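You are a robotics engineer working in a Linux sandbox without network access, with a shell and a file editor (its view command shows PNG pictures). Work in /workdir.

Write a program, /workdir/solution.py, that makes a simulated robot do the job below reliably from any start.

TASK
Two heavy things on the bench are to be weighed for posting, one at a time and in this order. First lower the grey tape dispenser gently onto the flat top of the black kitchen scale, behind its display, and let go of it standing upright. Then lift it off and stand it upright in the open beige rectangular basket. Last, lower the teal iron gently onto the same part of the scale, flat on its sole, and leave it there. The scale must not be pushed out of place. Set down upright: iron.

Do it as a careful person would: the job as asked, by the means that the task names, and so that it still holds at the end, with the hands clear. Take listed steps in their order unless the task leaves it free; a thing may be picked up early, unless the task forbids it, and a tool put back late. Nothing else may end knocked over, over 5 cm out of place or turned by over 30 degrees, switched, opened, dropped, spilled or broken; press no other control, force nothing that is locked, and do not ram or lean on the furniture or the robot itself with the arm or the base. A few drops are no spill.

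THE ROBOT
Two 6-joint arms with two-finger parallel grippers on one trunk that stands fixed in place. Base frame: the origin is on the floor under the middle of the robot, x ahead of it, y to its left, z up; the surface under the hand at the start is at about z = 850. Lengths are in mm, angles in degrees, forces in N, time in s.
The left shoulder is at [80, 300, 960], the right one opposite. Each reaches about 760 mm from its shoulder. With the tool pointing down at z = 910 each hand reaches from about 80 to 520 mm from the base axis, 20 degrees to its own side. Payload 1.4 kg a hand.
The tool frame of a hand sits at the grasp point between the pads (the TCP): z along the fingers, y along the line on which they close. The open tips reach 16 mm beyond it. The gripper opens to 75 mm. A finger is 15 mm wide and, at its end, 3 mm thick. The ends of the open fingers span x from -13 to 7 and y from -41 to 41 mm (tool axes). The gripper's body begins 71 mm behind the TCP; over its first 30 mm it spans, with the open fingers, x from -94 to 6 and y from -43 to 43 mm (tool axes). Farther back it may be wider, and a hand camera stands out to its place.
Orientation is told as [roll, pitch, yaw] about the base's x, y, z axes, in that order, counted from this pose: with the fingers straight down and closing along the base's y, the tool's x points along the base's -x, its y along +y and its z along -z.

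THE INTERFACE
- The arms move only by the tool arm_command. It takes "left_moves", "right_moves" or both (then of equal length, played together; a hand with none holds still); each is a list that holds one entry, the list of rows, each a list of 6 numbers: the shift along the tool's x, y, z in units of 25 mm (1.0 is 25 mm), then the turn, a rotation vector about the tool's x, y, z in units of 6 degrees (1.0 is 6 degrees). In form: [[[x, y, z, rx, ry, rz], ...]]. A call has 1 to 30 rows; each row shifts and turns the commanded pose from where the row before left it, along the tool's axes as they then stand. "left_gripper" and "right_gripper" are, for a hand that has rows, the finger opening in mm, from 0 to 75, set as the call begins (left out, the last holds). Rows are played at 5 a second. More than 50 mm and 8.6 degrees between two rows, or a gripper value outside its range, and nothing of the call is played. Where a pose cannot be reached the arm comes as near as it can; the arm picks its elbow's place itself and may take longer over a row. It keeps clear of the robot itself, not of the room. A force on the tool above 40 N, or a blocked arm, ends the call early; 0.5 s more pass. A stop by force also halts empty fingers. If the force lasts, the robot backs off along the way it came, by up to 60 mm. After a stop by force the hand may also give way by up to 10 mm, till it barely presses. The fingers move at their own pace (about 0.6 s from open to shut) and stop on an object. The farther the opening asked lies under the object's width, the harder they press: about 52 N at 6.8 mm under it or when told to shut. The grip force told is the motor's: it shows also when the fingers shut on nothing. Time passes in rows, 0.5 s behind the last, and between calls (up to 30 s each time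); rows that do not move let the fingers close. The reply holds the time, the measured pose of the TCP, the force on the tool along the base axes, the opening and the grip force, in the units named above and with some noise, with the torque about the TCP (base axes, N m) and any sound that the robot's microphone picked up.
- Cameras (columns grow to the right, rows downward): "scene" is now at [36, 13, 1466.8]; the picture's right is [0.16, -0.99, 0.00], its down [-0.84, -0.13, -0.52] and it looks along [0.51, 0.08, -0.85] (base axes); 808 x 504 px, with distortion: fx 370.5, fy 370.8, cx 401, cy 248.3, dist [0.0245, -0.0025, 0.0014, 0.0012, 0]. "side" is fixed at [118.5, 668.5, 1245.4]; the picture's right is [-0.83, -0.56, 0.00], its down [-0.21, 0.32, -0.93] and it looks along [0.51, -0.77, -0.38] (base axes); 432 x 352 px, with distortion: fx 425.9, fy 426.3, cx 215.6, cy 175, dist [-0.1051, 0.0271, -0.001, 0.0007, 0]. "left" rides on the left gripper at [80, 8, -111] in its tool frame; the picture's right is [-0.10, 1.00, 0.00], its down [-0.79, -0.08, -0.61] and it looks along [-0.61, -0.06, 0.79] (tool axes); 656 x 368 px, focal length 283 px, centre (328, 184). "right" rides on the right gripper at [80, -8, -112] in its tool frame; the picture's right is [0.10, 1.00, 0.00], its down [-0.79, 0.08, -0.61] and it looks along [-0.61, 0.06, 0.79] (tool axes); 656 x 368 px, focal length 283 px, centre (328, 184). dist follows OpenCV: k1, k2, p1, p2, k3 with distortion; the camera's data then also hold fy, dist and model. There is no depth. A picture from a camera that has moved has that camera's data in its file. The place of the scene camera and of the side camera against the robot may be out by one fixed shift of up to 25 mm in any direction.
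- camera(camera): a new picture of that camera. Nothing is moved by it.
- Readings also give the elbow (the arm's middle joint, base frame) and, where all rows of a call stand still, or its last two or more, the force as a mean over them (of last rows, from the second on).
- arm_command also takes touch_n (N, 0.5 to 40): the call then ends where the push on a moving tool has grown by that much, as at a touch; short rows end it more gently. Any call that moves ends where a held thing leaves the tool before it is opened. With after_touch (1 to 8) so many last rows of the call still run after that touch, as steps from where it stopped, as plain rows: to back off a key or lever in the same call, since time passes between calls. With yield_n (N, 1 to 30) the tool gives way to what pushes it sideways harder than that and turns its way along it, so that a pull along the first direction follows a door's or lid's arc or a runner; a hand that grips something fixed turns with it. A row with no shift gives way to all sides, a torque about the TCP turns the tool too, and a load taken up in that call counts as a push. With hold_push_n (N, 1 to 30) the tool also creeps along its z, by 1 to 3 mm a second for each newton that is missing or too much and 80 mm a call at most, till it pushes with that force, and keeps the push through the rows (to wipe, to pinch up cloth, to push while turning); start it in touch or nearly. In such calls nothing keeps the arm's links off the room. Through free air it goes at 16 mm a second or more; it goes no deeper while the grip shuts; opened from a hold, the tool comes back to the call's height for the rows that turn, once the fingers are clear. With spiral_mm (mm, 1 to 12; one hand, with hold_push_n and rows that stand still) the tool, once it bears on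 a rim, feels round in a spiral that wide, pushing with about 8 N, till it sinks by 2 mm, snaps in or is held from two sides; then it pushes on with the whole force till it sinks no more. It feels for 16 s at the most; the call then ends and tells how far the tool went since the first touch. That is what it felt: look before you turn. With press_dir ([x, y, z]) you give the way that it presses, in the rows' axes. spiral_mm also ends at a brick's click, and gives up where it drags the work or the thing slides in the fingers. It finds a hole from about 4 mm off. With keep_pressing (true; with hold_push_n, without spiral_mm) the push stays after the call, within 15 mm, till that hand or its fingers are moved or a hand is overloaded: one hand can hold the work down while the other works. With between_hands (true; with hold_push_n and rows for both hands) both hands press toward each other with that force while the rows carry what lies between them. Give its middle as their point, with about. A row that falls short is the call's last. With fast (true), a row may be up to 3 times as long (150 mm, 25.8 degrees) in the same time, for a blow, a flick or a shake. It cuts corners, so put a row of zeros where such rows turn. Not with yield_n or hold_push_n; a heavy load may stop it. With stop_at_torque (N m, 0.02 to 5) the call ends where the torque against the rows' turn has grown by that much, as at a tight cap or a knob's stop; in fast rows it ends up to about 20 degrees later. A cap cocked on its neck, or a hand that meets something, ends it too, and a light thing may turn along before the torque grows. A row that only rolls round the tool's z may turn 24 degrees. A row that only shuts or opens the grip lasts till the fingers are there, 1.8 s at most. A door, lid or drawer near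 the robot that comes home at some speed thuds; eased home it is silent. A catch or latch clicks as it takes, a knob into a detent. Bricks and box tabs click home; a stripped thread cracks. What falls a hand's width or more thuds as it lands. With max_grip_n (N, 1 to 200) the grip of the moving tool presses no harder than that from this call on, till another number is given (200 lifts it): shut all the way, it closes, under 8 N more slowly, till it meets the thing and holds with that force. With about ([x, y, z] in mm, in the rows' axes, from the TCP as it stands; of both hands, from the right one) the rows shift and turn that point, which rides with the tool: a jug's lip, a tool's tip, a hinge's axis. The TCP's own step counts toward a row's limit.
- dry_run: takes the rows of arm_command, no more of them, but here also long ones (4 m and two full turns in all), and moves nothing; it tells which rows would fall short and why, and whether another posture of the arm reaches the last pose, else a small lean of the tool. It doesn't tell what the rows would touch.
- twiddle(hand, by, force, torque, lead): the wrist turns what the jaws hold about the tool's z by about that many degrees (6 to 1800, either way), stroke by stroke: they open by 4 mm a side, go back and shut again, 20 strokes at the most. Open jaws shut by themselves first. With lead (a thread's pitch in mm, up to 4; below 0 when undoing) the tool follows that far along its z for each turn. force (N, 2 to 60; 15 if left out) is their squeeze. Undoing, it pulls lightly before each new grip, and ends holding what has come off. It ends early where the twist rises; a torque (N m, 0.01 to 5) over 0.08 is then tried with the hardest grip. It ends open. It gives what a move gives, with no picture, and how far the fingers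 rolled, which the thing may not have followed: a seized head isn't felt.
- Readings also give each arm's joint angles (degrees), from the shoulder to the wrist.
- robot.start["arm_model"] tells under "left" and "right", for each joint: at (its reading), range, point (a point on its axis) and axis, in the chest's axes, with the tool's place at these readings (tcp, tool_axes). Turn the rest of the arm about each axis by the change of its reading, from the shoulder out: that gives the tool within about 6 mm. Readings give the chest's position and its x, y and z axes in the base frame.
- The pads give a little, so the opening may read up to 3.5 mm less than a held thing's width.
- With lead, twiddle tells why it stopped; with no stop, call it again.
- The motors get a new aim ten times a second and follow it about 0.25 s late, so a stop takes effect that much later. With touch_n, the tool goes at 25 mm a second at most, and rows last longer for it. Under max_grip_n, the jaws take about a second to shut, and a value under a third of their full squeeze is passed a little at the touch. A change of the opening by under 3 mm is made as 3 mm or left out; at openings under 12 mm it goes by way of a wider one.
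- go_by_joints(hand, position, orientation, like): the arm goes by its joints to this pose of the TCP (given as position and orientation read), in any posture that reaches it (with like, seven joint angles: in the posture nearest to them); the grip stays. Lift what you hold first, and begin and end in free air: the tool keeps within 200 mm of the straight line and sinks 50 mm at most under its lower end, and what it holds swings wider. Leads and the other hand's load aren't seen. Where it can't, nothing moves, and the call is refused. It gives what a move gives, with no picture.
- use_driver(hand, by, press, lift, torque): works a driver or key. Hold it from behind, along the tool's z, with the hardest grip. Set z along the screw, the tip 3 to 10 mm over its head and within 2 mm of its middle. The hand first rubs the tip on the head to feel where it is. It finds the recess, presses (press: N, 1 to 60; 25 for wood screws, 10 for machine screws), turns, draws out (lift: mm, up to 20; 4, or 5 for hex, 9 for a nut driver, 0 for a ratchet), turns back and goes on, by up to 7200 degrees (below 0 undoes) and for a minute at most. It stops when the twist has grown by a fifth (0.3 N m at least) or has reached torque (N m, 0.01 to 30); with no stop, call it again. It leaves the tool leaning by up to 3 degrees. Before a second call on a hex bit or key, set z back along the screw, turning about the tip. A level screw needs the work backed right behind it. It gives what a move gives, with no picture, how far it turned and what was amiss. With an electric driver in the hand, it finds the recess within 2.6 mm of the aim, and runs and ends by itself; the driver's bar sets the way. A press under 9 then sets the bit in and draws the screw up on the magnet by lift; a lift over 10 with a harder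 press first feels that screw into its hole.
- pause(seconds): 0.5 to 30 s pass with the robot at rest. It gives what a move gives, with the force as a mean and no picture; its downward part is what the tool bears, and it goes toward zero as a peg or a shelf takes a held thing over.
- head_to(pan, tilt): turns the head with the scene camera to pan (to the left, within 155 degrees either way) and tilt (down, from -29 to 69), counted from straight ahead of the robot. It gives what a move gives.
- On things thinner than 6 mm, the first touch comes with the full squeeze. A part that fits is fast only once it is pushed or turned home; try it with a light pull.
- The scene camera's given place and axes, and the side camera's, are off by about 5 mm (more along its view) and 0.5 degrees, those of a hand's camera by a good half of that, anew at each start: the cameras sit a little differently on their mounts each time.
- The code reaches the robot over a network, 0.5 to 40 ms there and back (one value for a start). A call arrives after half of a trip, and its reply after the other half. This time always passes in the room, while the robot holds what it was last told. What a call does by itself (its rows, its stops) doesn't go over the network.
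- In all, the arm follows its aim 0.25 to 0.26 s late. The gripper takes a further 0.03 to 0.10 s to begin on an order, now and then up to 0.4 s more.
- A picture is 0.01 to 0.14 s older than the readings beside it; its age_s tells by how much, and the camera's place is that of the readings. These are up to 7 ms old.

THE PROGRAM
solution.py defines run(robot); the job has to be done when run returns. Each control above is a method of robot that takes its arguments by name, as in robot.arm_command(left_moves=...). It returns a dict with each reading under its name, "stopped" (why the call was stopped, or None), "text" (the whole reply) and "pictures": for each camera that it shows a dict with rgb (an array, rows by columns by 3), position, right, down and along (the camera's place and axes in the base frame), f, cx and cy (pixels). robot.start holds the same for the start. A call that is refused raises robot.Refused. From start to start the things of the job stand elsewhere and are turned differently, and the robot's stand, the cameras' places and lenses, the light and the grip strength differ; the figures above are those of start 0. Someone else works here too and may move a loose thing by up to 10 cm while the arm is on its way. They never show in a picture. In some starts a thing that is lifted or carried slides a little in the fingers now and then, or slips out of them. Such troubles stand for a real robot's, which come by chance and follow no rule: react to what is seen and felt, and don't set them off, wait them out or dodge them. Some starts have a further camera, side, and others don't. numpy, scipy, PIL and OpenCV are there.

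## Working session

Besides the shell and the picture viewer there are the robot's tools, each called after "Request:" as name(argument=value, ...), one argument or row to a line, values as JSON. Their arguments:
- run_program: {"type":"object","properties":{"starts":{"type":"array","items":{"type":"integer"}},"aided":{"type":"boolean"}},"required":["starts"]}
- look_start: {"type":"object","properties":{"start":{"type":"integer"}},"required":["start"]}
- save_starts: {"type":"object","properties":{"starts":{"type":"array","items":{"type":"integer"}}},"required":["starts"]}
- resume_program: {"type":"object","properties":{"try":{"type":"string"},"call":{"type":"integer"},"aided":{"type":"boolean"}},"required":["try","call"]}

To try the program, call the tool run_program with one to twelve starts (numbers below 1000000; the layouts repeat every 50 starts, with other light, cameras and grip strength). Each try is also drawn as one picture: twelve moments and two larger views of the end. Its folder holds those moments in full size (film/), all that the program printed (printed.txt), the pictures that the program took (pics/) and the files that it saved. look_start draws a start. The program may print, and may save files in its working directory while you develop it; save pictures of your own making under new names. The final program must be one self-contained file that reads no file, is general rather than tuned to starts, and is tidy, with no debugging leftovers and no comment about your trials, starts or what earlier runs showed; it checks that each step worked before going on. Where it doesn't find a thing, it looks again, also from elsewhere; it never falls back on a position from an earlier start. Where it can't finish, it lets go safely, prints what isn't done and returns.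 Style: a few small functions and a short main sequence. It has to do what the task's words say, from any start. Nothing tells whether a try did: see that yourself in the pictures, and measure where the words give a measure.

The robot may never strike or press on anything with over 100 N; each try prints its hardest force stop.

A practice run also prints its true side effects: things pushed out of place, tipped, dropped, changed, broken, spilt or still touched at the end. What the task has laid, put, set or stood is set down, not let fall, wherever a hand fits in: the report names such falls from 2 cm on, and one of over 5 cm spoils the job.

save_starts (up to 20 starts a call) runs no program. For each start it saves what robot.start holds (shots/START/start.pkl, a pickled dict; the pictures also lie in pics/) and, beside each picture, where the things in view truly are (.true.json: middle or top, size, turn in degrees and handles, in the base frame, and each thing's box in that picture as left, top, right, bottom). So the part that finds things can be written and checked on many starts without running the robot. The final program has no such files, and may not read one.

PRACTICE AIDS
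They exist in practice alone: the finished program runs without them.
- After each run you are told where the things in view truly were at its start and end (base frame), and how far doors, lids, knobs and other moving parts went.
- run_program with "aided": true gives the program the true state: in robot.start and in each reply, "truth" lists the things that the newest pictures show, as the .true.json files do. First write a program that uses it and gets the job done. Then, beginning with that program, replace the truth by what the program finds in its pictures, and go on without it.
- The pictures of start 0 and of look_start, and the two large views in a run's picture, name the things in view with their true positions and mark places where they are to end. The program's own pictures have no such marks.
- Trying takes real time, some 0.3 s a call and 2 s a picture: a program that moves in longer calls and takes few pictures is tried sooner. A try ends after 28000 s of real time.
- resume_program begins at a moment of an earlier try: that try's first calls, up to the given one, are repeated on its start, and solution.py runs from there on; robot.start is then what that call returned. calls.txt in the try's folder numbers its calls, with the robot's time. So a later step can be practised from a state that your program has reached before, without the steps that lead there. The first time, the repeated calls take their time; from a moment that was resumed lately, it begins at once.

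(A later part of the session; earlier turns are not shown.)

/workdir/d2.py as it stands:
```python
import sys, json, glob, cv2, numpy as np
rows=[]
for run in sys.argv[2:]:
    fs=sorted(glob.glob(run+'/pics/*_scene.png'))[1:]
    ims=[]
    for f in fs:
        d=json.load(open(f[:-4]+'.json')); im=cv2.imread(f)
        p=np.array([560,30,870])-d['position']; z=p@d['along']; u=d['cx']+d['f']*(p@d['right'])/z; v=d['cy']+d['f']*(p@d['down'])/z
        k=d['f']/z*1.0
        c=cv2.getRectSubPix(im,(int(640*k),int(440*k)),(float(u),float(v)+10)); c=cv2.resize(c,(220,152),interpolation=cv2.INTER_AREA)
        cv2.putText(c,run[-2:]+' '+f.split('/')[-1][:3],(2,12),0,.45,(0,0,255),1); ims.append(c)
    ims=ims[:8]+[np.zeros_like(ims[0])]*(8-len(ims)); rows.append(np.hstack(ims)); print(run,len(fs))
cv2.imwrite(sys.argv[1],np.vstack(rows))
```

Request:
run_program(
  starts=[102703,213808,324913,435020,546127,657232,768337,879442,980547,191649],
)

```text
start 102703: the program ran to its end; ended at 230 s after 127 calls; force stops 0; side effects: none; picture: runs/065_start102703/film.png
truly, at the start (base frame, mm): tape dispenser middle [352.0, 125.0, 886.0], turned -96.0 degrees; kitchen scale pan top [478.0, -50.0, 868.0], turned -90.0 degrees; scrap basket top [687.0, 166.0, 856.0], turned -13.0 degrees; iron middle [462.0, -304.0, 926.0], turned -140.0 degrees; felt square middle [442.0, 388.0, 851.0], its own corners [[350.0, 498.0, 851.0], [331.0, 302.0, 851.0], [528.0, 282.0, 852.0], [548.0, 478.0, 851.0]], 100% lying open; kitchen scale tare button middle [374.0, -105.0, 869.0], slid to -0.0 (shut 0.0, open 2.0); iron heat dial middle [450.0, -314.0, 929.0], turned to 0.0 degrees (shut 0.0, open 270.0); kitchen scale middle [460.0, -50.0, 859.0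], turned -90.0 degrees; scrap basket middle [687.0, 166.0, 885.0], turned -13.0 degrees; linen square middle [715.0, 386.0, 851.0], its own corners [[606.0, 483.0, 852.0], [615.0, 288.0, 851.0], [812.0, 296.0, 853.0], [803.0, 490.0, 853.0]], 100% lying open; tailors chalk drawer middle [536.0, -3.0, 688.0], slid to 0.0 (shut 0.0, open 382.0); drum carder crank middle [546.0, 670.0, 996.0], turned to 0.0 degrees (shut 0.0, open 360.0)
truly, at the end (base frame, mm): tape dispenser middle [688.0, 165.0, 892.0], turned 167.0 degrees; kitchen scale pan top [478.0, -50.0, 868.0], turned -90.0 degrees; iron middle [473.0, -44.0, 944.0], turned -96.0 degrees; foil board middle [170.0, -700.0, 852.0], turned -180.0 degrees; felt square middle [442.0, 388.0, 851.0], its own corners [[350.0, 498.0, 851.0], [331.0, 302.0, 851.0], [528.0, 282.0, 852.0], [548.0, 478.0, 851.0]], 100% lying open; drum carder crank middle [546.0, 670.0, 996.0], turned to 0.0 degrees (shut 0.0, open 360.0); embossing mill bed middle [150.0, -900.0, 885.0], slid to 0.0 (shut 0.0, open 200.0); drum carder drum middle [650.0, 670.0, 960.0], turned to 0.0 degrees (shut 0.0, open 360.0)
truly, parts that move: kitchen scale tare button slides from 0 (shut) to 2 (open) mm: -0 at the start, -0 to -0 on the way, -0 at the end; iron heat dial turns from 0 (shut) to 270 (open) degrees: 0 at the start, 0 to 0 on the way, 0 at the end; tailors chalk drawer slides from 0 (shut) to 382 (open) mm: 0 at the start, 0 to 0 on the way, 0 at the end; drum carder crank turns from 0 (shut) to 360 (open) degrees: 0 at the start, 0 to 0 on the way, 0 at the end; drum carder drum turns from 0 (shut) to 360 (open) degrees: 0 at the start, 0 to 0 on the way, 0 at the end; embossing mill bed slides from 0 (shut) to 200 (open)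 mm: 0 at the start, 0 to 0 on the way, 0 at the end; big beads drawer slides from 0 (shut) to 382 (open) mm: 0 at the start, 0 to 0 on the way, 0 at the end

start 213808: the program ran to its end; ended at 444 s after 272 calls; force stops 0; side effects: scrap basket was pushed out of place; picture: runs/065_start213808/film.png
truly, at the start (base frame, mm): tape dispenser middle [435.0, 243.0, 886.0], turned 132.0 degrees; kitchen scale pan top [478.0, 0.0, 868.0], turned -90.0 degrees; scrap basket top [710.0, 120.0, 856.0], turned 113.0 degrees; iron middle [542.0, -292.0, 926.0], turned 146.0 degrees; felt square middle [442.0, 438.0, 851.0], its own corners [[350.0, 548.0, 851.0], [331.0, 352.0, 851.0], [528.0, 332.0, 852.0], [548.0, 528.0, 851.0]], 100% lying open; iron heat dial middle [530.0, -284.0, 929.0], turned to 0.0 degrees (shut 0.0, open 270.0); kitchen scale tare button middle [374.0, -55.0, 869.0], slid to -0.0 (shut 0.0, open 2.0); kitchen scale middle [460.0, 0.0, 859.0], turned -90.0 degrees; tailors chalk drawer middle [536.0, 47.0, 688.0], slid to 0.0 (shut 0.0, open 382.0); linen square middle [715.0, 436.0, 851.0], its own corners [[606.0, 533.0, 852.0], [615.0, 338.0, 851.0], [812.0, 346.0, 853.0], [803.0, 540.0, 853.0]], 100% lying open; scrap basket middle [710.0, 120.0, 885.0], turned 113.0 degrees
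truly, at the end (base frame, mm): tape dispenser middle [752.0, 62.0, 892.0], turned 143.0 degrees; kitchen scale pan top [478.0, 0.0, 868.0], turned -90.0 degrees; scrap basket top [744.0, 59.0, 856.0], turned 124.0 degrees; iron middle [470.0, -13.0, 944.0], turned -94.0 degrees; foil board middle [170.0, -650.0, 852.0], turned -180.0 degrees; felt square middle [442.0, 438.0, 851.0], its own corners [[350.0, 548.0, 851.0], [331.0, 352.0, 851.0], [528.0, 332.0, 852.0], [548.0, 528.0, 851.0]], 100% lying open; drum carder crank middle [546.0, 720.0, 996.0], turned to 0.0 degrees (shut 0.0, open 360.0); embossing mill bed middle [150.0, -850.0, 885.0], slid to 0.0 (shut 0.0, open 200.0); embossing mill pattern roll middle [50.0, -850.0, 916.0], turned to 0.0 degrees (shut 0.0, open 360.0)
truly, parts that move: iron heat dial turns from 0 (shut) to 270 (open) degrees: 0 at the start, 0 to 0 on the way, 0 at the end; kitchen scale tare button slides from 0 (shut) to 2 (open) mm: -0 at the start, -0 to -0 on the way, -0 at the end; tailors chalk drawer slides from 0 (shut) to 382 (open) mm: 0 at the start, 0 to 0 on the way, 0 at the end; drum carder crank turns from 0 (shut) to 360 (open) degrees: 0 at the start, 0 to 0 on the way, 0 at the end; embossing mill bed slides from 0 (shut) to 200 (open) mm: 0 at the start, 0 to 0 on the way, 0 at the end; big beads drawer slides from 0 (shut) to 382 (open) mm: 0 at the start, 0 to 0 on the way, 0 at the end; drum carder drum turns from 0 (shut) to 360 (open) degrees: 0 at the start, 0 to 0 on the way, 0 at the end; embossing mill crank turns from 0 (shut) to 1080 (open) degrees: 0 at the start, 0 to 0 on the way, 0 at the end
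Trouble: the held thing left the tool.
Trouble: the dispenser is not in the hand.
Trouble: the dispenser is not in the hand.
Trouble: the held thing left the tool.
Trouble: the dispenser is not in the hand.
Trouble: the held thing left the tool.
Trouble: the iron is not in the hand.

start 324913: the program ran to its end; ended at 230 s after 163 calls; force stops 0; side effects: none; picture: runs/065_start324913/film.png
truly, at the start (base frame, mm): tape dispenser middle [458.0, 205.0, 886.0], turned -119.0 degrees; kitchen scale pan top [578.0, 0.0, 868.0], turned -90.0 degrees; scrap basket top [731.0, 204.0, 856.0], turned 170.0 degrees; iron middle [501.0, -294.0, 926.0], turned 148.0 degrees; iron heat dial middle [488.0, -286.0, 929.0], turned to 0.0 degrees (shut 0.0, open 270.0); felt square middle [542.0, 438.0, 851.0], its own corners [[450.0, 548.0, 851.0], [431.0, 352.0, 851.0], [628.0, 332.0, 852.0], [648.0, 528.0, 851.0]], 100% lying open; kitchen scale middle [560.0, 0.0, 859.0], turned -90.0 degrees; scrap basket middle [731.0, 204.0, 885.0], turned 170.0 degrees; kitchen scale tare button middle [474.0, -55.0, 869.0], slid to -0.0 (shut 0.0, open 2.0); tailors chalk drawer middle [636.0, 47.0, 688.0], slid to 0.0 (shut 0.0, open 382.0); foil board middle [30.0, -650.0, 852.0], turned -180.0 degrees; linen square middle [815.0, 436.0, 851.0], its own corners [[706.0, 533.0, 852.0], [715.0, 338.0, 851.0], [912.0, 346.0, 853.0], [903.0, 540.0, 853.0]], 100% lying open
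truly, at the end (base frame, mm): tape dispenser middle [736.0, 206.0, 892.0], turned 170.0 degrees; kitchen scale pan top [578.0, 0.0, 868.0], turned -90.0 degrees; iron middle [570.0, -9.0, 944.0], turned -96.0 degrees; embossing mill crank middle [150.0, -733.0, 1001.0], turned to 0.0 degrees (shut 0.0, open 1080.0); foil board middle [270.0, -650.0, 852.0], turned -180.0 degrees; embossing mill bed middle [250.0, -850.0, 885.0], slid to 0.0 (shut 0.0, open 200.0); felt square middle [542.0, 438.0, 851.0], its own corners [[450.0, 548.0, 851.0], [431.0, 352.0, 851.0], [628.0, 332.0, 852.0], [648.0, 528.0, 851.0]], 100% lying open
truly, parts that move: iron heat dial turns from 0 (shut) to 270 (open) degrees: 0 at the start, 0 to 0 on the way, 0 at the end; kitchen scale tare button slides from 0 (shut) to 2 (open) mm: -0 at the start, -0 to -0 on the way, -0 at the end; tailors chalk drawer slides from 0 (shut) to 382 (open) mm: 0 at the start, 0 to 0 on the way, 0 at the end; embossing mill bed slides from 0 (shut) to 200 (open) mm: 0 at the start, 0 to 0 on the way, 0 at the end; big beads drawer slides from 0 (shut) to 382 (open) mm: 0 at the start, 0 to 0 on the way, 0 at the end; embossing mill crank turns from 0 (shut) to 1080 (open) degrees: 0 at the start, 0 to 0 on the way, 0 at the end

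start 435020: the program ran to its end; ended at 274 s after 175 calls; force stops 0; side effects: none; picture: runs/065_start435020/film.png
truly, at the start (base frame, mm): tape dispenser middle [400.0, 195.0, 886.0], turned 98.0 degrees; kitchen scale pan top [478.0, 0.0, 868.0], turned -90.0 degrees; scrap basket top [725.0, 183.0, 856.0], turned 54.0 degrees; iron middle [540.0, -221.0, 926.0], turned -18.0 degrees; iron heat dial middle [554.0, -226.0, 929.0], turned to 0.0 degrees (shut 0.0, open 270.0); felt square middle [442.0, 438.0, 851.0], its own corners [[350.0, 548.0, 851.0], [331.0, 352.0, 851.0], [528.0, 332.0, 852.0], [548.0, 528.0, 851.0]], 100% lying open; kitchen scale tare button middle [374.0, -55.0, 869.0], slid to -0.0 (shut 0.0, open 2.0); kitchen scale middle [460.0, 0.0, 859.0], turned -90.0 degrees; tailors chalk drawer middle [536.0, 47.0, 688.0], slid to 0.0 (shut 0.0, open 382.0); foil board middle [170.0, -650.0, 852.0], turned -180.0 degrees; linen square middle [715.0, 436.0, 851.0], its own corners [[606.0, 533.0, 852.0], [615.0, 338.0, 851.0], [812.0, 346.0, 853.0], [803.0, 540.0, 853.0]], 100% lying open; scrap basket middle [725.0, 183.0, 885.0], turned 54.0 degrees
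truly, at the end (base frame, mm): tape dispenser middle [726.0, 183.0, 892.0], turned -162.0 degrees; kitchen scale pan top [478.0, 0.0, 868.0], turned -90.0 degrees; iron middle [477.0, 4.0, 944.0], turned 80.0 degrees; foil board middle [170.0, -650.0, 852.0], turned -180.0 degrees; embossing mill crank middle [50.0, -733.0, 1001.0], turned to 0.0 degrees (shut 0.0, open 1080.0); felt square middle [442.0, 438.0, 851.0], its own corners [[350.0, 548.0, 851.0], [331.0, 352.0, 851.0], [528.0, 332.0, 852.0], [548.0, 528.0, 851.0]], 100% lying open; drum carder crank middle [546.0, 720.0, 996.0], turned to 0.0 degrees (shut 0.0, open 360.0); embossing mill bed middle [150.0, -850.0, 885.0], slid to 0.0 (shut 0.0, open 200.0); foil board middle [-70.0, -650.0, 852.0], turned -180.0 degrees; embossing mill pattern roll middle [50.0, -850.0, 916.0], turned to 0.0 degrees (shut 0.0, open 360.0)
truly, parts that move: iron heat dial turns from 0 (shut) to 270 (open) degrees: 0 at the start, 0 to 0 on the way, 0 at the end; kitchen scale tare button slides from 0 (shut) to 2 (open) mm: -0 at the start, -0 to -0 on the way, -0 at the end; tailors chalk drawer slides from 0 (shut) to 382 (open) mm: 0 at the start, 0 to 0 on the way, 0 at the end; drum carder crank turns from 0 (shut) to 360 (open) degrees: 0 at the start, 0 to 0 on the way, 0 at the end; embossing mill crank turns from 0 (shut) to 1080 (open) degrees: 0 at the start, 0 to 0 on the way, 0 at the end; embossing mill bed slides from 0 (shut) to 200 (open) mm: 0 at the start, 0 to 0 on the way, 0 at the end; embossing mill pattern roll turns from 0 (shut) to 360 (open) degrees: 0 at the start, 0 to 0 on the way, 0 at the end; drum carder drum turns from 0 (shut) to 360 (open) degrees: 0 at the start, 0 to 0 on the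 way, 0 at the end
Trouble: the dispenser is not where it was.

start 546127: the program ran to its end; ended at 237 s after 141 calls; force stops 0; side effects: none; picture: runs/065_start546127/film.png
truly, at the start (base frame, mm): tape dispenser middle [412.0, 67.0, 886.0], turned 17.0 degrees; kitchen scale pan top [478.0, -200.0, 868.0], turned -90.0 degrees; scrap basket top [727.0, 16.0, 856.0], turned -176.0 degrees; iron middle [391.0, -442.0, 926.0], turned 21.0 degrees; felt square middle [442.0, 238.0, 851.0], its own corners [[350.0, 348.0, 851.0], [331.0, 152.0, 851.0], [528.0, 132.0, 852.0], [548.0, 328.0, 851.0]], 100% lying open; kitchen scale tare button middle [374.0, -255.0, 869.0], slid to -0.0 (shut 0.0, open 2.0); iron heat dial middle [405.0, -437.0, 929.0], turned to 0.0 degrees (shut 0.0, open 270.0); kitchen scale middle [460.0, -200.0, 859.0], turned -90.0 degrees; drum carder crank middle [546.0, 520.0, 996.0], turned to 0.0 degrees (shut 0.0, open 360.0); linen square middle [715.0, 236.0, 851.0], its own corners [[606.0, 333.0, 852.0], [615.0, 138.0, 851.0], [812.0, 146.0, 853.0], [803.0, 340.0, 853.0]], 100% lying open; tailors chalk drawer middle [536.0, -153.0, 688.0], slid to 0.0 (shut 0.0, open 382.0); drum carder drum middle [650.0, 520.0, 960.0], turned to 0.0 degrees (shut 0.0, open 360.0); wool feed board middle [470.0, 720.0, 862.0], turned -90.0 degrees; scrap basket middle [727.0, 16.0, 885.0], turned -176.0 degrees
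truly, at the end (base frame, mm): tape dispenser middle [729.0, 15.0, 892.0], turned -177.0 degrees; kitchen scale pan top [478.0, -200.0, 868.0], turned -90.0 degrees; iron middle [479.0, -196.0, 944.0], turned 80.0 degrees; drum carder crank middle [546.0, 520.0, 996.0], turned to 0.0 degrees (shut 0.0, open 360.0); kitchen scale tare button middle [374.0, -255.0, 869.0], slid to -0.0 (shut 0.0, open 2.0); wool feed board middle [470.0, 720.0, 862.0], turned -90.0 degrees; felt square middle [442.0, 238.0, 851.0], its own corners [[350.0, 348.0, 851.0], [331.0, 152.0, 851.0], [528.0, 132.0, 852.0], [548.0, 328.0, 851.0]], 100% lying open; foil board middle [170.0, -850.0, 852.0], turned -180.0 degrees; drum carder drum middle [650.0, 520.0, 960.0], turned to 0.0 degrees (shut 0.0, open 360.0); iron heat dial middle [481.0, -181.0, 947.0], turned to 0.0 degrees (shut 0.0, open 270.0); kitchen scale middle [460.0, -200.0, 859.0], turned -90.0 degrees
truly, parts that move: kitchen scale tare button slides from 0 (shut) to 2 (open) mm: -0 at the start, -0 to -0 on the way, -0 at the end; iron heat dial turns from 0 (shut) to 270 (open) degrees: 0 at the start, 0 to 0 on the way, 0 at the end; drum carder crank turns from 0 (shut) to 360 (open) degrees: 0 at the start, 0 to 0 on the way, 0 at the end; tailors chalk drawer slides from 0 (shut) to 382 (open) mm: 0 at the start, 0 to 0 on the way, 0 at the end; drum carder drum turns from 0 (shut) to 360 (open) degrees: 0 at the start, 0 to 0 on the way, 0 at the end; big beads drawer slides from 0 (shut) to 382 (open) mm: 0 at the start, 0 to 0 on the way, 0 at the end

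start 657232: the program ran to its end; ended at 290 s after 196 calls; force stops 0; side effects: none; picture: runs/065_start657232/film.png
truly, at the start (base frame, mm): tape dispenser middle [354.0, 272.0, 886.0], turned -154.0 degrees; kitchen scale pan top [478.0, 0.0, 868.0], turned -90.0 degrees; scrap basket top [721.0, 111.0, 856.0], turned 8.0 degrees; iron middle [529.0, -334.0, 926.0], turned -15.0 degrees; felt square middle [442.0, 438.0, 851.0], its own corners [[350.0, 548.0, 851.0], [331.0, 352.0, 851.0], [528.0, 332.0, 852.0], [548.0, 528.0, 851.0]], 100% lying open; iron heat dial middle [543.0, -338.0, 929.0], turned to 0.0 degrees (shut 0.0, open 270.0); kitchen scale tare button middle [374.0, -55.0, 869.0], slid to -0.0 (shut 0.0, open 2.0); linen square middle [715.0, 436.0, 851.0], its own corners [[606.0, 533.0, 852.0], [615.0, 338.0, 851.0], [812.0, 346.0, 853.0], [803.0, 540.0, 853.0]], 100% lying open; scrap basket middle [721.0, 111.0, 885.0], turned 8.0 degrees; kitchen scale middle [460.0, 0.0, 859.0], turned -90.0 degrees; tailors chalk drawer middle [536.0, 47.0, 688.0], slid to 0.0 (shut 0.0, open 382.0); foil board middle [170.0, -650.0, 852.0], turned -180.0 degrees; drum carder crank middle [546.0, 720.0, 996.0], turned to 0.0 degrees (shut 0.0, open 360.0)
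truly, at the end (base frame, mm): tape dispenser middle [731.0, 104.0, 892.0], turned 175.0 degrees; kitchen scale pan top [478.0, 0.0, 868.0], turned -90.0 degrees; iron middle [481.0, 3.0, 944.0], turned 79.0 degrees; foil board middle [170.0, -650.0, 852.0], turned -180.0 degrees; felt square middle [442.0, 438.0, 851.0], its own corners [[350.0, 548.0, 851.0], [331.0, 352.0, 851.0], [528.0, 332.0, 852.0], [548.0, 528.0, 851.0]], 100% lying open; drum carder crank middle [546.0, 720.0, 996.0], turned to 0.0 degrees (shut 0.0, open 360.0); embossing mill bed middle [150.0, -850.0, 885.0], slid to 0.0 (shut 0.0, open 200.0)
truly, parts that move: iron heat dial turns from 0 (shut) to 270 (open) degrees: 0 at the start, 0 to 0 on the way, 0 at the end; kitchen scale tare button slides from 0 (shut) to 2 (open) mm: -0 at the start, -0 to -0 on the way, -0 at the end; tailors chalk drawer slides from 0 (shut) to 382 (open) mm: 0 at the start, 0 to 0 on the way, 0 at the end; drum carder crank turns from 0 (shut) to 360 (open) degrees: 0 at the start, 0 to 0 on the way, 0 at the end; big beads drawer slides from 0 (shut) to 382 (open) mm: 0 at the start, 0 to 0 on the way, 0 at the end; embossing mill bed slides from 0 (shut) to 200 (open) mm: 0 at the start, 0 to 0 on the way, 0 at the end
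Trouble: the iron is not where it was.
Trouble: the held thing left the tool.
Trouble: the iron is not in the hand.

start 768337: the program ran to its end; ended at 226 s after 145 calls; force stops 0; side effects: none; picture: runs/065_start768337/film.png
truly, at the start (base frame, mm): tape dispenser middle [437.0, 187.0, 886.0], turned -178.0 degrees; kitchen scale pan top [478.0, 0.0, 868.0], turned -90.0 degrees; scrap basket top [727.0, 189.0, 856.0], turned -58.0 degrees; iron middle [507.0, -267.0, 926.0], turned -161.0 degrees; felt square middle [442.0, 438.0, 851.0], its own corners [[350.0, 548.0, 851.0], [331.0, 352.0, 851.0], [528.0, 332.0, 852.0], [548.0, 528.0, 851.0]], 100% lying open; foil board middle [170.0, -650.0, 852.0], turned -180.0 degrees; iron heat dial middle [493.0, -272.0, 929.0], turned to 0.0 degrees (shut 0.0, open 270.0); kitchen scale middle [460.0, 0.0, 859.0], turned -90.0 degrees; kitchen scale tare button middle [374.0, -55.0, 869.0], slid to -0.0 (shut 0.0, open 2.0); foil board middle [-70.0, -650.0, 852.0], turned -180.0 degrees
truly, at the end (base frame, mm): tape dispenser middle [734.0, 198.0, 892.0], turned 141.0 degrees; scrap basket top [727.0, 189.0, 856.0], turned -58.0 degrees; iron middle [477.0, -15.0, 944.0], turned -93.0 degrees; foil board middle [170.0, -650.0, 852.0], turned -180.0 degrees; felt square middle [442.0, 438.0, 851.0], its own corners [[350.0, 548.0, 851.0], [331.0, 352.0, 851.0], [528.0, 332.0, 852.0], [548.0, 528.0, 851.0]], 100% lying open; drum carder crank middle [546.0, 720.0, 996.0], turned to 0.0 degrees (shut 0.0, open 360.0); embossing mill bed middle [150.0, -850.0, 885.0], slid to 0.0 (shut 0.0, open 200.0); embossing mill pattern roll middle [50.0, -850.0, 916.0], turned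 to 0.0 degrees (shut 0.0, open 360.0)
truly, parts that move: iron heat dial turns from 0 (shut) to 270 (open) degrees: 0 at the start, 0 to 0 on the way, 0 at the end; kitchen scale tare button slides from 0 (shut) to 2 (open) mm: -0 at the start, -0 to -0 on the way, -0 at the end; drum carder crank turns from 0 (shut) to 360 (open) degrees: 0 at the start, 0 to 0 on the way, 0 at the end; tailors chalk drawer slides from 0 (shut) to 382 (open) mm: 0 at the start, 0 to 0 on the way, 0 at the end; big beads drawer slides from 0 (shut) to 382 (open) mm: 0 at the start, 0 to 0 on the way, 0 at the end; drum carder drum turns from 0 (shut) to 360 (open) degrees: 0 at the start, 0 to 0 on the way, 0 at the end; embossing mill bed slides from 0 (shut) to 200 (open) mm: 0 at the start, 0 to 0 on the way, 0 at the end; embossing mill pattern roll turns from 0 (shut) to 360 (open) degrees: 0 at the start, 0 to 0 on the way, 0 at the end

start 879442: the program ran to its end; ended at 301 s after 185 calls; force stops 0; side effects: none; picture: runs/065_start879442/film.png
truly, at the start (base frame, mm): tape dispenser middle [427.0, 185.0, 886.0], turned -53.0 degrees; kitchen scale pan top [478.0, 0.0, 868.0], turned -90.0 degrees; scrap basket top [723.0, 196.0, 856.0], turned 98.0 degrees; iron middle [426.0, -263.0, 926.0], turned -29.0 degrees; iron heat dial middle [439.0, -270.0, 929.0], turned to 0.0 degrees (shut 0.0, open 270.0); felt square middle [442.0, 438.0, 851.0], its own corners [[350.0, 548.0, 851.0], [331.0, 352.0, 851.0], [528.0, 332.0, 852.0], [548.0, 528.0, 851.0]], 100% lying open; foil board middle [170.0, -650.0, 852.0], turned -180.0 degrees; kitchen scale middle [460.0, 0.0, 859.0], turned -90.0 degrees; kitchen scale tare button middle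 [374.0, -55.0, 869.0], slid to -0.0 (shut 0.0, open 2.0); tailors chalk drawer middle [536.0, 47.0, 688.0], slid to 0.0 (shut 0.0, open 382.0); scrap basket middle [723.0, 196.0, 885.0], turned 98.0 degrees; linen square middle [715.0, 436.0, 851.0], its own corners [[606.0, 533.0, 852.0], [615.0, 338.0, 851.0], [812.0, 346.0, 853.0], [803.0, 540.0, 853.0]], 100% lying open
truly, at the end (base frame, mm): tape dispenser middle [722.0, 212.0, 892.0], turned -171.0 degrees; kitchen scale pan top [478.0, 0.0, 868.0], turned -90.0 degrees; scrap basket top [723.0, 196.0, 856.0], turned 98.0 degrees; iron middle [482.0, 1.0, 944.0], turned 85.0 degrees; foil board middle [170.0, -650.0, 852.0], turned -180.0 degrees; felt square middle [442.0, 438.0, 851.0], its own corners [[350.0, 548.0, 851.0], [331.0, 352.0, 851.0], [528.0, 332.0, 852.0], [548.0, 528.0, 851.0]], 100% lying open; embossing mill bed middle [150.0, -850.0, 885.0], slid to 0.0 (shut 0.0, open 200.0); foil board middle [-70.0, -650.0, 852.0], turned -180.0 degrees; embossing mill pattern roll middle [50.0, -850.0, 916.0], turned to 0.0 degrees (shut 0.0, open 360.0)
truly, parts that move: iron heat dial turns from 0 (shut) to 270 (open) degrees: 0 at the start, 0 to 0 on the way, 0 at the end; kitchen scale tare button slides from 0 (shut) to 2 (open) mm: -0 at the start, -0 to -0 on the way, -0 at the end; tailors chalk drawer slides from 0 (shut) to 382 (open) mm: 0 at the start, 0 to 0 on the way, 0 at the end; embossing mill bed slides from 0 (shut) to 200 (open) mm: 0 at the start, 0 to 0 on the way, 0 at the end; embossing mill pattern roll turns from 0 (shut) to 360 (open) degrees: 0 at the start, 0 to 0 on the way, 0 at the end; big beads drawer slides from 0 (shut) to 382 (open) mm: 0 at the start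, 0 to 0 on the way, 0 at the end; drum carder drum turns from 0 (shut) to 360 (open) degrees: 0 at the start, 0 to 0 on the way, 0 at the end; drum carder crank turns from 0 (shut) to 360 (open) degrees: 0 at the start, 0 to 0 on the way, 0 at the end
Trouble: the dispenser is not where it was.
Trouble: the held thing left the tool.
Trouble: the iron is not in the hand.

start 980547: the program ran to its end; ended at 218 s after 128 calls; force stops 0; side effects: none; picture: runs/065_start980547/film.png
truly, at the start (base frame, mm): tape dispenser middle [398.0, 38.0, 886.0], turned 167.0 degrees; kitchen scale pan top [478.0, -150.0, 868.0], turned -90.0 degrees; scrap basket top [665.0, 76.0, 856.0], turned 170.0 degrees; iron middle [426.0, -392.0, 926.0], turned -146.0 degrees; felt square middle [442.0, 288.0, 851.0], its own corners [[350.0, 398.0, 851.0], [331.0, 202.0, 851.0], [528.0, 182.0, 852.0], [548.0, 378.0, 851.0]], 100% lying open; kitchen scale tare button middle [374.0, -205.0, 869.0], slid to -0.0 (shut 0.0, open 2.0); iron heat dial middle [414.0, -400.0, 929.0], turned to 0.0 degrees (shut 0.0, open 270.0); kitchen scale middle [460.0, -150.0, 859.0], turned -90.0 degrees; linen square middle [715.0, 286.0, 851.0], its own corners [[606.0, 383.0, 852.0], [615.0, 188.0, 851.0], [812.0, 196.0, 853.0], [803.0, 390.0, 853.0]], 100% lying open; drum carder crank middle [546.0, 570.0, 996.0], turned to 0.0 degrees (shut 0.0, open 360.0); scrap basket middle [665.0, 76.0, 885.0], turned 170.0 degrees; tailors chalk drawer middle [536.0, -103.0, 688.0], slid to 0.0 (shut 0.0, open 382.0); drum carder drum middle [650.0, 570.0, 960.0], turned to 0.0 degrees (shut 0.0, open 360.0)
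truly, at the end (base frame, mm): tape dispenser middle [663.0, 75.0, 892.0], turned 170.0 degrees; kitchen scale pan top [478.0, -150.0, 868.0], turned -90.0 degrees; iron middle [472.0, -153.0, 944.0], turned -95.0 degrees; drum carder crank middle [546.0, 570.0, 996.0], turned to 0.0 degrees (shut 0.0, open 360.0); foil board middle [170.0, -800.0, 852.0], turned -180.0 degrees; felt square middle [442.0, 288.0, 851.0], its own corners [[350.0, 398.0, 851.0], [331.0, 202.0, 851.0], [528.0, 182.0, 852.0], [548.0, 378.0, 851.0]], 100% lying open; wool feed board middle [470.0, 770.0, 862.0], turned -90.0 degrees; kitchen scale tare button middle [374.0, -205.0, 869.0], slid to -0.0 (shut 0.0, open 2.0); drum carder drum middle [650.0, 570.0, 960.0], turned to 0.0 degrees (shut 0.0, open 360.0); iron heat dial middle [471.0, -168.0, 947.0], turned to 0.0 degrees (shut 0.0, open 270.0)
truly, parts that move: kitchen scale tare button slides from 0 (shut) to 2 (open) mm: -0 at the start, -0 to -0 on the way, -0 at the end; iron heat dial turns from 0 (shut) to 270 (open) degrees: 0 at the start, 0 to 0 on the way, 0 at the end; drum carder crank turns from 0 (shut) to 360 (open) degrees: 0 at the start, 0 to 0 on the way, 0 at the end; tailors chalk drawer slides from 0 (shut) to 382 (open) mm: 0 at the start, 0 to 0 on the way, 0 at the end; drum carder drum turns from 0 (shut) to 360 (open) degrees: 0 at the start, 0 to 0 on the way, 0 at the end; big beads drawer slides from 0 (shut) to 382 (open) mm: 0 at the start, 0 to 0 on the way, 0 at the end; embossing mill crank turns from 0 (shut) to 1080 (open) degrees: 0 at the start, 0 to 0 on the way, 0 at the end

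start 191649: the program ran to its end; ended at 227 s after 155 calls; force stops 0; side effects: none; picture: runs/065_start191649/film.png
truly, at the start (base frame, mm): tape dispenser middle [349.0, 164.0, 886.0], turned 162.0 degrees; kitchen scale pan top [478.0, -50.0, 868.0], turned -90.0 degrees; scrap basket top [755.0, 132.0, 856.0], turned 34.0 degrees; iron middle [478.0, -367.0, 926.0], turned -80.0 degrees; felt square middle [442.0, 388.0, 851.0], its own corners [[350.0, 498.0, 851.0], [331.0, 302.0, 851.0], [528.0, 282.0, 852.0], [548.0, 478.0, 851.0]], 100% lying open; iron heat dial middle [481.0, -382.0, 929.0], turned to 0.0 degrees (shut 0.0, open 270.0); kitchen scale tare button middle [374.0, -105.0, 869.0], slid to -0.0 (shut 0.0, open 2.0); kitchen scale middle [460.0, -50.0, 859.0], turned -90.0 degrees; linen square middle [715.0, 386.0, 851.0], its own corners [[606.0, 483.0, 852.0], [615.0, 288.0, 851.0], [812.0, 296.0, 853.0], [803.0, 490.0, 853.0]], 100% lying open; tailors chalk drawer middle [536.0, -3.0, 688.0], slid to 0.0 (shut 0.0, open 382.0); scrap basket middle [755.0, 132.0, 885.0], turned 34.0 degrees; drum carder crank middle [546.0, 670.0, 996.0], turned to 0.0 degrees (shut 0.0, open 360.0); foil board middle [170.0, -700.0, 852.0], turned -180.0 degrees
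truly, at the end (base frame, mm): tape dispenser middle [758.0, 129.0, 892.0], turned -165.0 degrees; iron middle [486.0, -45.0, 944.0], turned -81.0 degrees; foil board middle [170.0, -700.0, 852.0], turned -180.0 degrees; felt square middle [442.0, 388.0, 851.0], its own corners [[350.0, 498.0, 851.0], [331.0, 302.0, 851.0], [528.0, 282.0, 852.0], [548.0, 478.0, 851.0]], 100% lying open; drum carder crank middle [546.0, 670.0, 996.0], turned to 0.0 degrees (shut 0.0, open 360.0); embossing mill crank middle [50.0, -783.0, 1001.0], turned to 0.0 degrees (shut 0.0, open 1080.0); drum carder drum middle [650.0, 670.0, 960.0], turned to 0.0 degrees (shut 0.0, open 360.0); embossing mill bed middle [150.0, -900.0, 885.0], slid to 0.0 (shut 0.0, open 200.0)
truly, parts that move: iron heat dial turns from 0 (shut) to 270 (open) degrees: 0 at the start, 0 to 0 on the way, 0 at the end; kitchen scale tare button slides from 0 (shut) to 2 (open) mm: -0 at the start, -0 to -0 on the way, -0 at the end; tailors chalk drawer slides from 0 (shut) to 382 (open) mm: 0 at the start, 0 to 0 on the way, 0 at the end; drum carder crank turns from 0 (shut) to 360 (open) degrees: 0 at the start, 0 to 0 on the way, 0 at the end; drum carder drum turns from 0 (shut) to 360 (open) degrees: 0 at the start, 0 to 0 on the way, 0 at the end; embossing mill crank turns from 0 (shut) to 1080 (open) degrees: 0 at the start, 0 to 0 on the way, 0 at the end; embossing mill bed slides from 0 (shut) to 200 (open) mm: 0 at the start, 0 to 0 on the way, 0 at the end; big beads drawer slides from 0 (shut) to 382 (open) mm: 0 at the start, 0 to 0 on the way, 0 at the end
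```

View /workdir/runs/065_start213808/film.png

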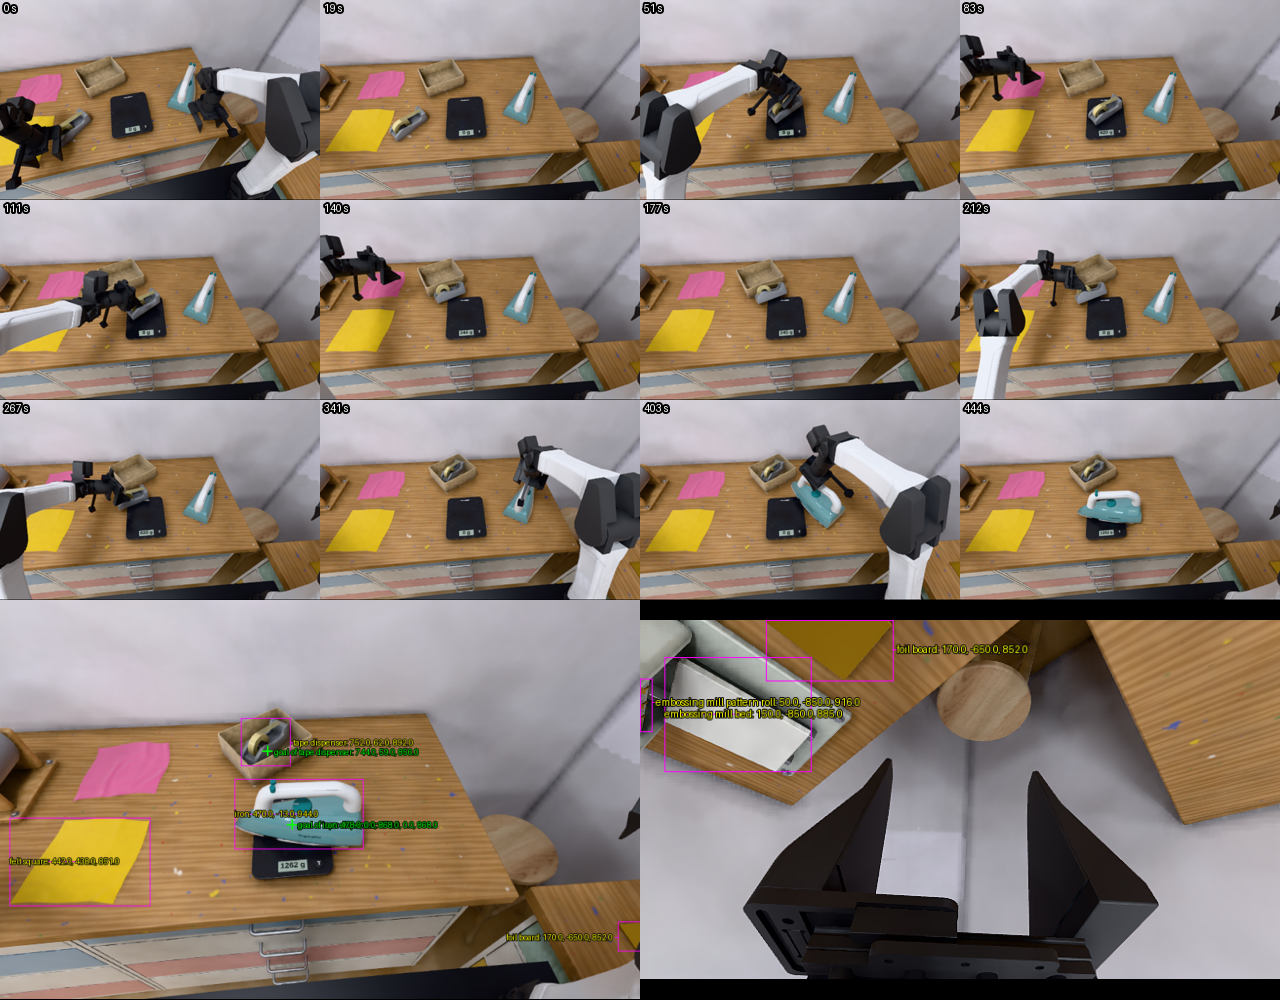

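```bash
cd /workdir && ls runs/065_start213808/pics | grep png | tr '\n' ' '; python d2.py tmp/m1.png runs/065_start213808; grep -n -E "camera|head_to|go_by" runs/065_start213808/calls.txt | cut -d: -f2 | tr '\n' ';'
```

```text
000_left.png 000_right.png 000_scene.png 000_side.png 011_scene.png 014_left.png 016_left.png 023_left.png 026_left.png 029_left.png 043_scene.png 046_left.png 048_left.png 051_left.png 053_left.png 059_left.png 069_left.png 086_scene.png 089_left.png 091_left.png 093_left.png 096_left.png 112_scene.png 116_left.png 118_left.png 120_left.png 123_left.png 129_left.png 141_scene.png 143_left.png 145_left.png 148_left.png 150_left.png 156_left.png 162_left.png 175_left.png 214_scene.png 216_right.png 218_right.png 224_right.png 241_scene.png 243_right.png 245_right.png 251_right.png 257_right.png 286_right.png 306_scene.png 308_scene.png runs/065_start213808 9
3 9.0 s go_by_joints;6 17.8 s go_by_joints;7 18.9 s head_to;8 18.9 s camera;10 29.4 s camera;12 32.6 s camera;17 41.6 s camera;20 46.1 s camera;22 51.2 s camera;31 74.2 s go_by_joints;32 75.3 s head_to;33 75.3 s camera;35 83.0 s camera;37 85.4 s camera;39 89.2 s camera;41 93.0 s camera;46 103.6 s camera;47 104.8 s go_by_joints;48 105.5 s go_by_joints;49 106.2 s go_by_joints;50 107.0 s go_by_joints;51 107.7 s go_by_joints;52 108.4 s go_by_joints;53 109.2 s go_by_joints;54 109.9 s go_by_joints;55 109.9 s camera;56 111.2 s go_by_joints;57 112.0 s go_by_joints;58 112.7 s go_by_joints;59 113.5 s go_by_joints;60 114.3 s go_by_joints;61 115.5 s go_by_joints;62 116.3 s go_by_joints;67 130.2 s go_by_joints;68 131.2 s head_to;69 131.2 s camera;71 140.2 s camera;73 142.6 s camera;75 146.2 s camera;77 149.3 s camera;88 176.8 s go_by_joints;89 177.8 s head_to;90 177.8 s camera;93 189.7 s camera;95 192.1 s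 camera;97 196.6 s camera;99 200.4 s camera;104 211.7 s camera;107 218.5 s go_by_joints;113 234.9 s go_by_joints;114 235.9 s head_to;115 235.9 s camera;117 245.5 s camera;119 248.0 s camera;121 251.7 s camera;123 256.3 s camera;128 268.1 s camera;129 269.5 s go_by_joints;130 270.2 s go_by_joints;131 271.0 s go_by_joints;132 271.7 s go_by_joints;133 272.4 s go_by_joints;134 272.4 s camera;135 273.7 s go_by_joints;136 274.5 s go_by_joints;137 275.3 s go_by_joints;138 276.1 s go_by_joints;139 276.9 s go_by_joints;140 277.7 s go_by_joints;141 278.6 s go_by_joints;142 279.4 s go_by_joints;143 280.2 s go_by_joints;144 281.0 s go_by_joints;145 281.7 s go_by_joints;146 281.7 s camera;147 283.0 s go_by_joints;148 283.7 s go_by_joints;149 284.4 s go_by_joints;150 285.2 s go_by_joints;151 285.9 s go_by_joints;152 286.6 s go_by_joints;153 287.4 s go_by_joints;154 288.1 s go_by_joints;155 288.9 s go_by_joints;156 289.6 s go_by_joints;157 290.4 s go_by_joints;158 291.1 s go_by_joints;159 291.9 s go_by_joints;160 292.6 s go_by_joints;161 293.4 s go_by_joints;162 294.1 s go_by_joints;163 294.9 s go_by_joints;164 295.6 s go_by_joints;165 296.4 s go_by_joints;166 297.1 s go_by_joints;167 297.9 s go_by_joints;168 298.6 s go_by_joints;169 299.3 s go_by_joints;170 300.1 s go_by_joints;171 300.8 s go_by_joints;172 301.5 s go_by_joints;173 302.2 s go_by_joints;174 303.0 s go_by_joints;181 321.7 s go_by_joints;182 322.8 s head_to;183 322.8 s camera;185 329.8 s camera;187 333.4 s camera;192 342.5 s camera;193 343.9 s go_by_joints;194 344.7 s go_by_joints;195 345.4 s go_by_joints;196 346.1 s go_by_joints;197 346.9 s go_by_joints;198 347.6 s go_by_joints;199 348.4 s go_by_joints;200 349.6 s go_by_joints;201 350.3 s go_by_joints;206 362.2 s go_by_joints;207 363.2 s head_to;208 363.2 s camera;210 371.6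 s camera;212 375.0 s camera;217 384.3 s camera;218 385.7 s go_by_joints;219 386.4 s go_by_joints;220 387.2 s go_by_joints;221 387.9 s go_by_joints;223 390.6 s camera;224 391.8 s go_by_joints;225 392.6 s go_by_joints;226 393.4 s go_by_joints;227 394.2 s go_by_joints;228 394.9 s go_by_joints;229 395.7 s go_by_joints;230 396.4 s go_by_joints;231 397.2 s go_by_joints;232 397.9 s go_by_joints;233 398.6 s go_by_joints;234 399.4 s go_by_joints;235 400.1 s go_by_joints;236 400.9 s go_by_joints;237 401.6 s go_by_joints;238 402.3 s go_by_joints;239 403.1 s go_by_joints;240 403.8 s go_by_joints;241 404.6 s go_by_joints;242 405.3 s go_by_joints;243 406.0 s go_by_joints;244 406.8 s go_by_joints;245 407.5 s go_by_joints;246 408.3 s go_by_joints;247 409.1 s go_by_joints;248 409.8 s go_by_joints;249 410.6 s go_by_joints;250 411.3 s go_by_joints;251 411.3 s camera;252 412.6 s go_by_joints;253 413.4 s go_by_joints;254 414.1 s go_by_joints;255 414.9 s go_by_joints;256 415.6 s go_by_joints;257 416.4 s go_by_joints;258 417.1 s go_by_joints;259 417.8 s go_by_joints;260 418.5 s go_by_joints;261 419.3 s go_by_joints;268 438.6 s go_by_joints;269 439.6 s head_to;270 439.6 s camera;271 443.6 s head_to;272 443.6 s camera;
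```

```bash
cd /workdir && python - <<'E'
import cv2, numpy as np
r='runs/065_start213808/pics/'
a=[cv2.putText(cv2.resize(cv2.imread(r+n+'_scene.png')[110:370,200:500],None,fx=1.3,fy=1.3),n,(5,20),0,.7,(0,0,255),2) for n in ['043','086','112','141','214']]
ns=['069','091','093','096','118','120','123','129','150','156']
b=[cv2.putText(cv2.resize(cv2.imread(r+n+'_left.png'),(390,219)),n,(5,20),0,.7,(0,0,255),2) for n in ns]
cv2.imwrite('tmp/m3.png',np.vstack([np.hstack(a),np.hstack(b[:5]),np.hstack(b[5:])]))
E
sed -n 76,90p runs/065_start213808/calls.txt | tr '\n' ';'; sed -n 99,114p runs/065_start213808/calls.txt | tr '\n' ';'
```

```text
76 149.3 s arm_command;77 149.3 s camera;78 153.5 s arm_command;79 155.2 s arm_command;80 156.9 s arm_command;81 158.7 s arm_command;82 159.8 s arm_command;83 161.3 s arm_command;84 165.5 s arm_command;85 167.8 s arm_command;86 172.0 s arm_command;87 176.1 s arm_command;88 176.8 s go_by_joints;89 177.8 s head_to;90 177.8 s camera;99 200.4 s camera;100 205.5 s arm_command;101 207.8 s arm_command;102 210.2 s arm_command;103 211.7 s arm_command;104 211.7 s camera;105 213.6 s arm_command;106 217.8 s arm_command;107 218.5 s go_by_joints;108 219.6 s arm_command;109 221.3 s arm_command;110 225.5 s arm_command;111 229.8 s arm_command;112 234.2 s arm_command;113 234.9 s go_by_joints;114 235.9 s head_to;
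```

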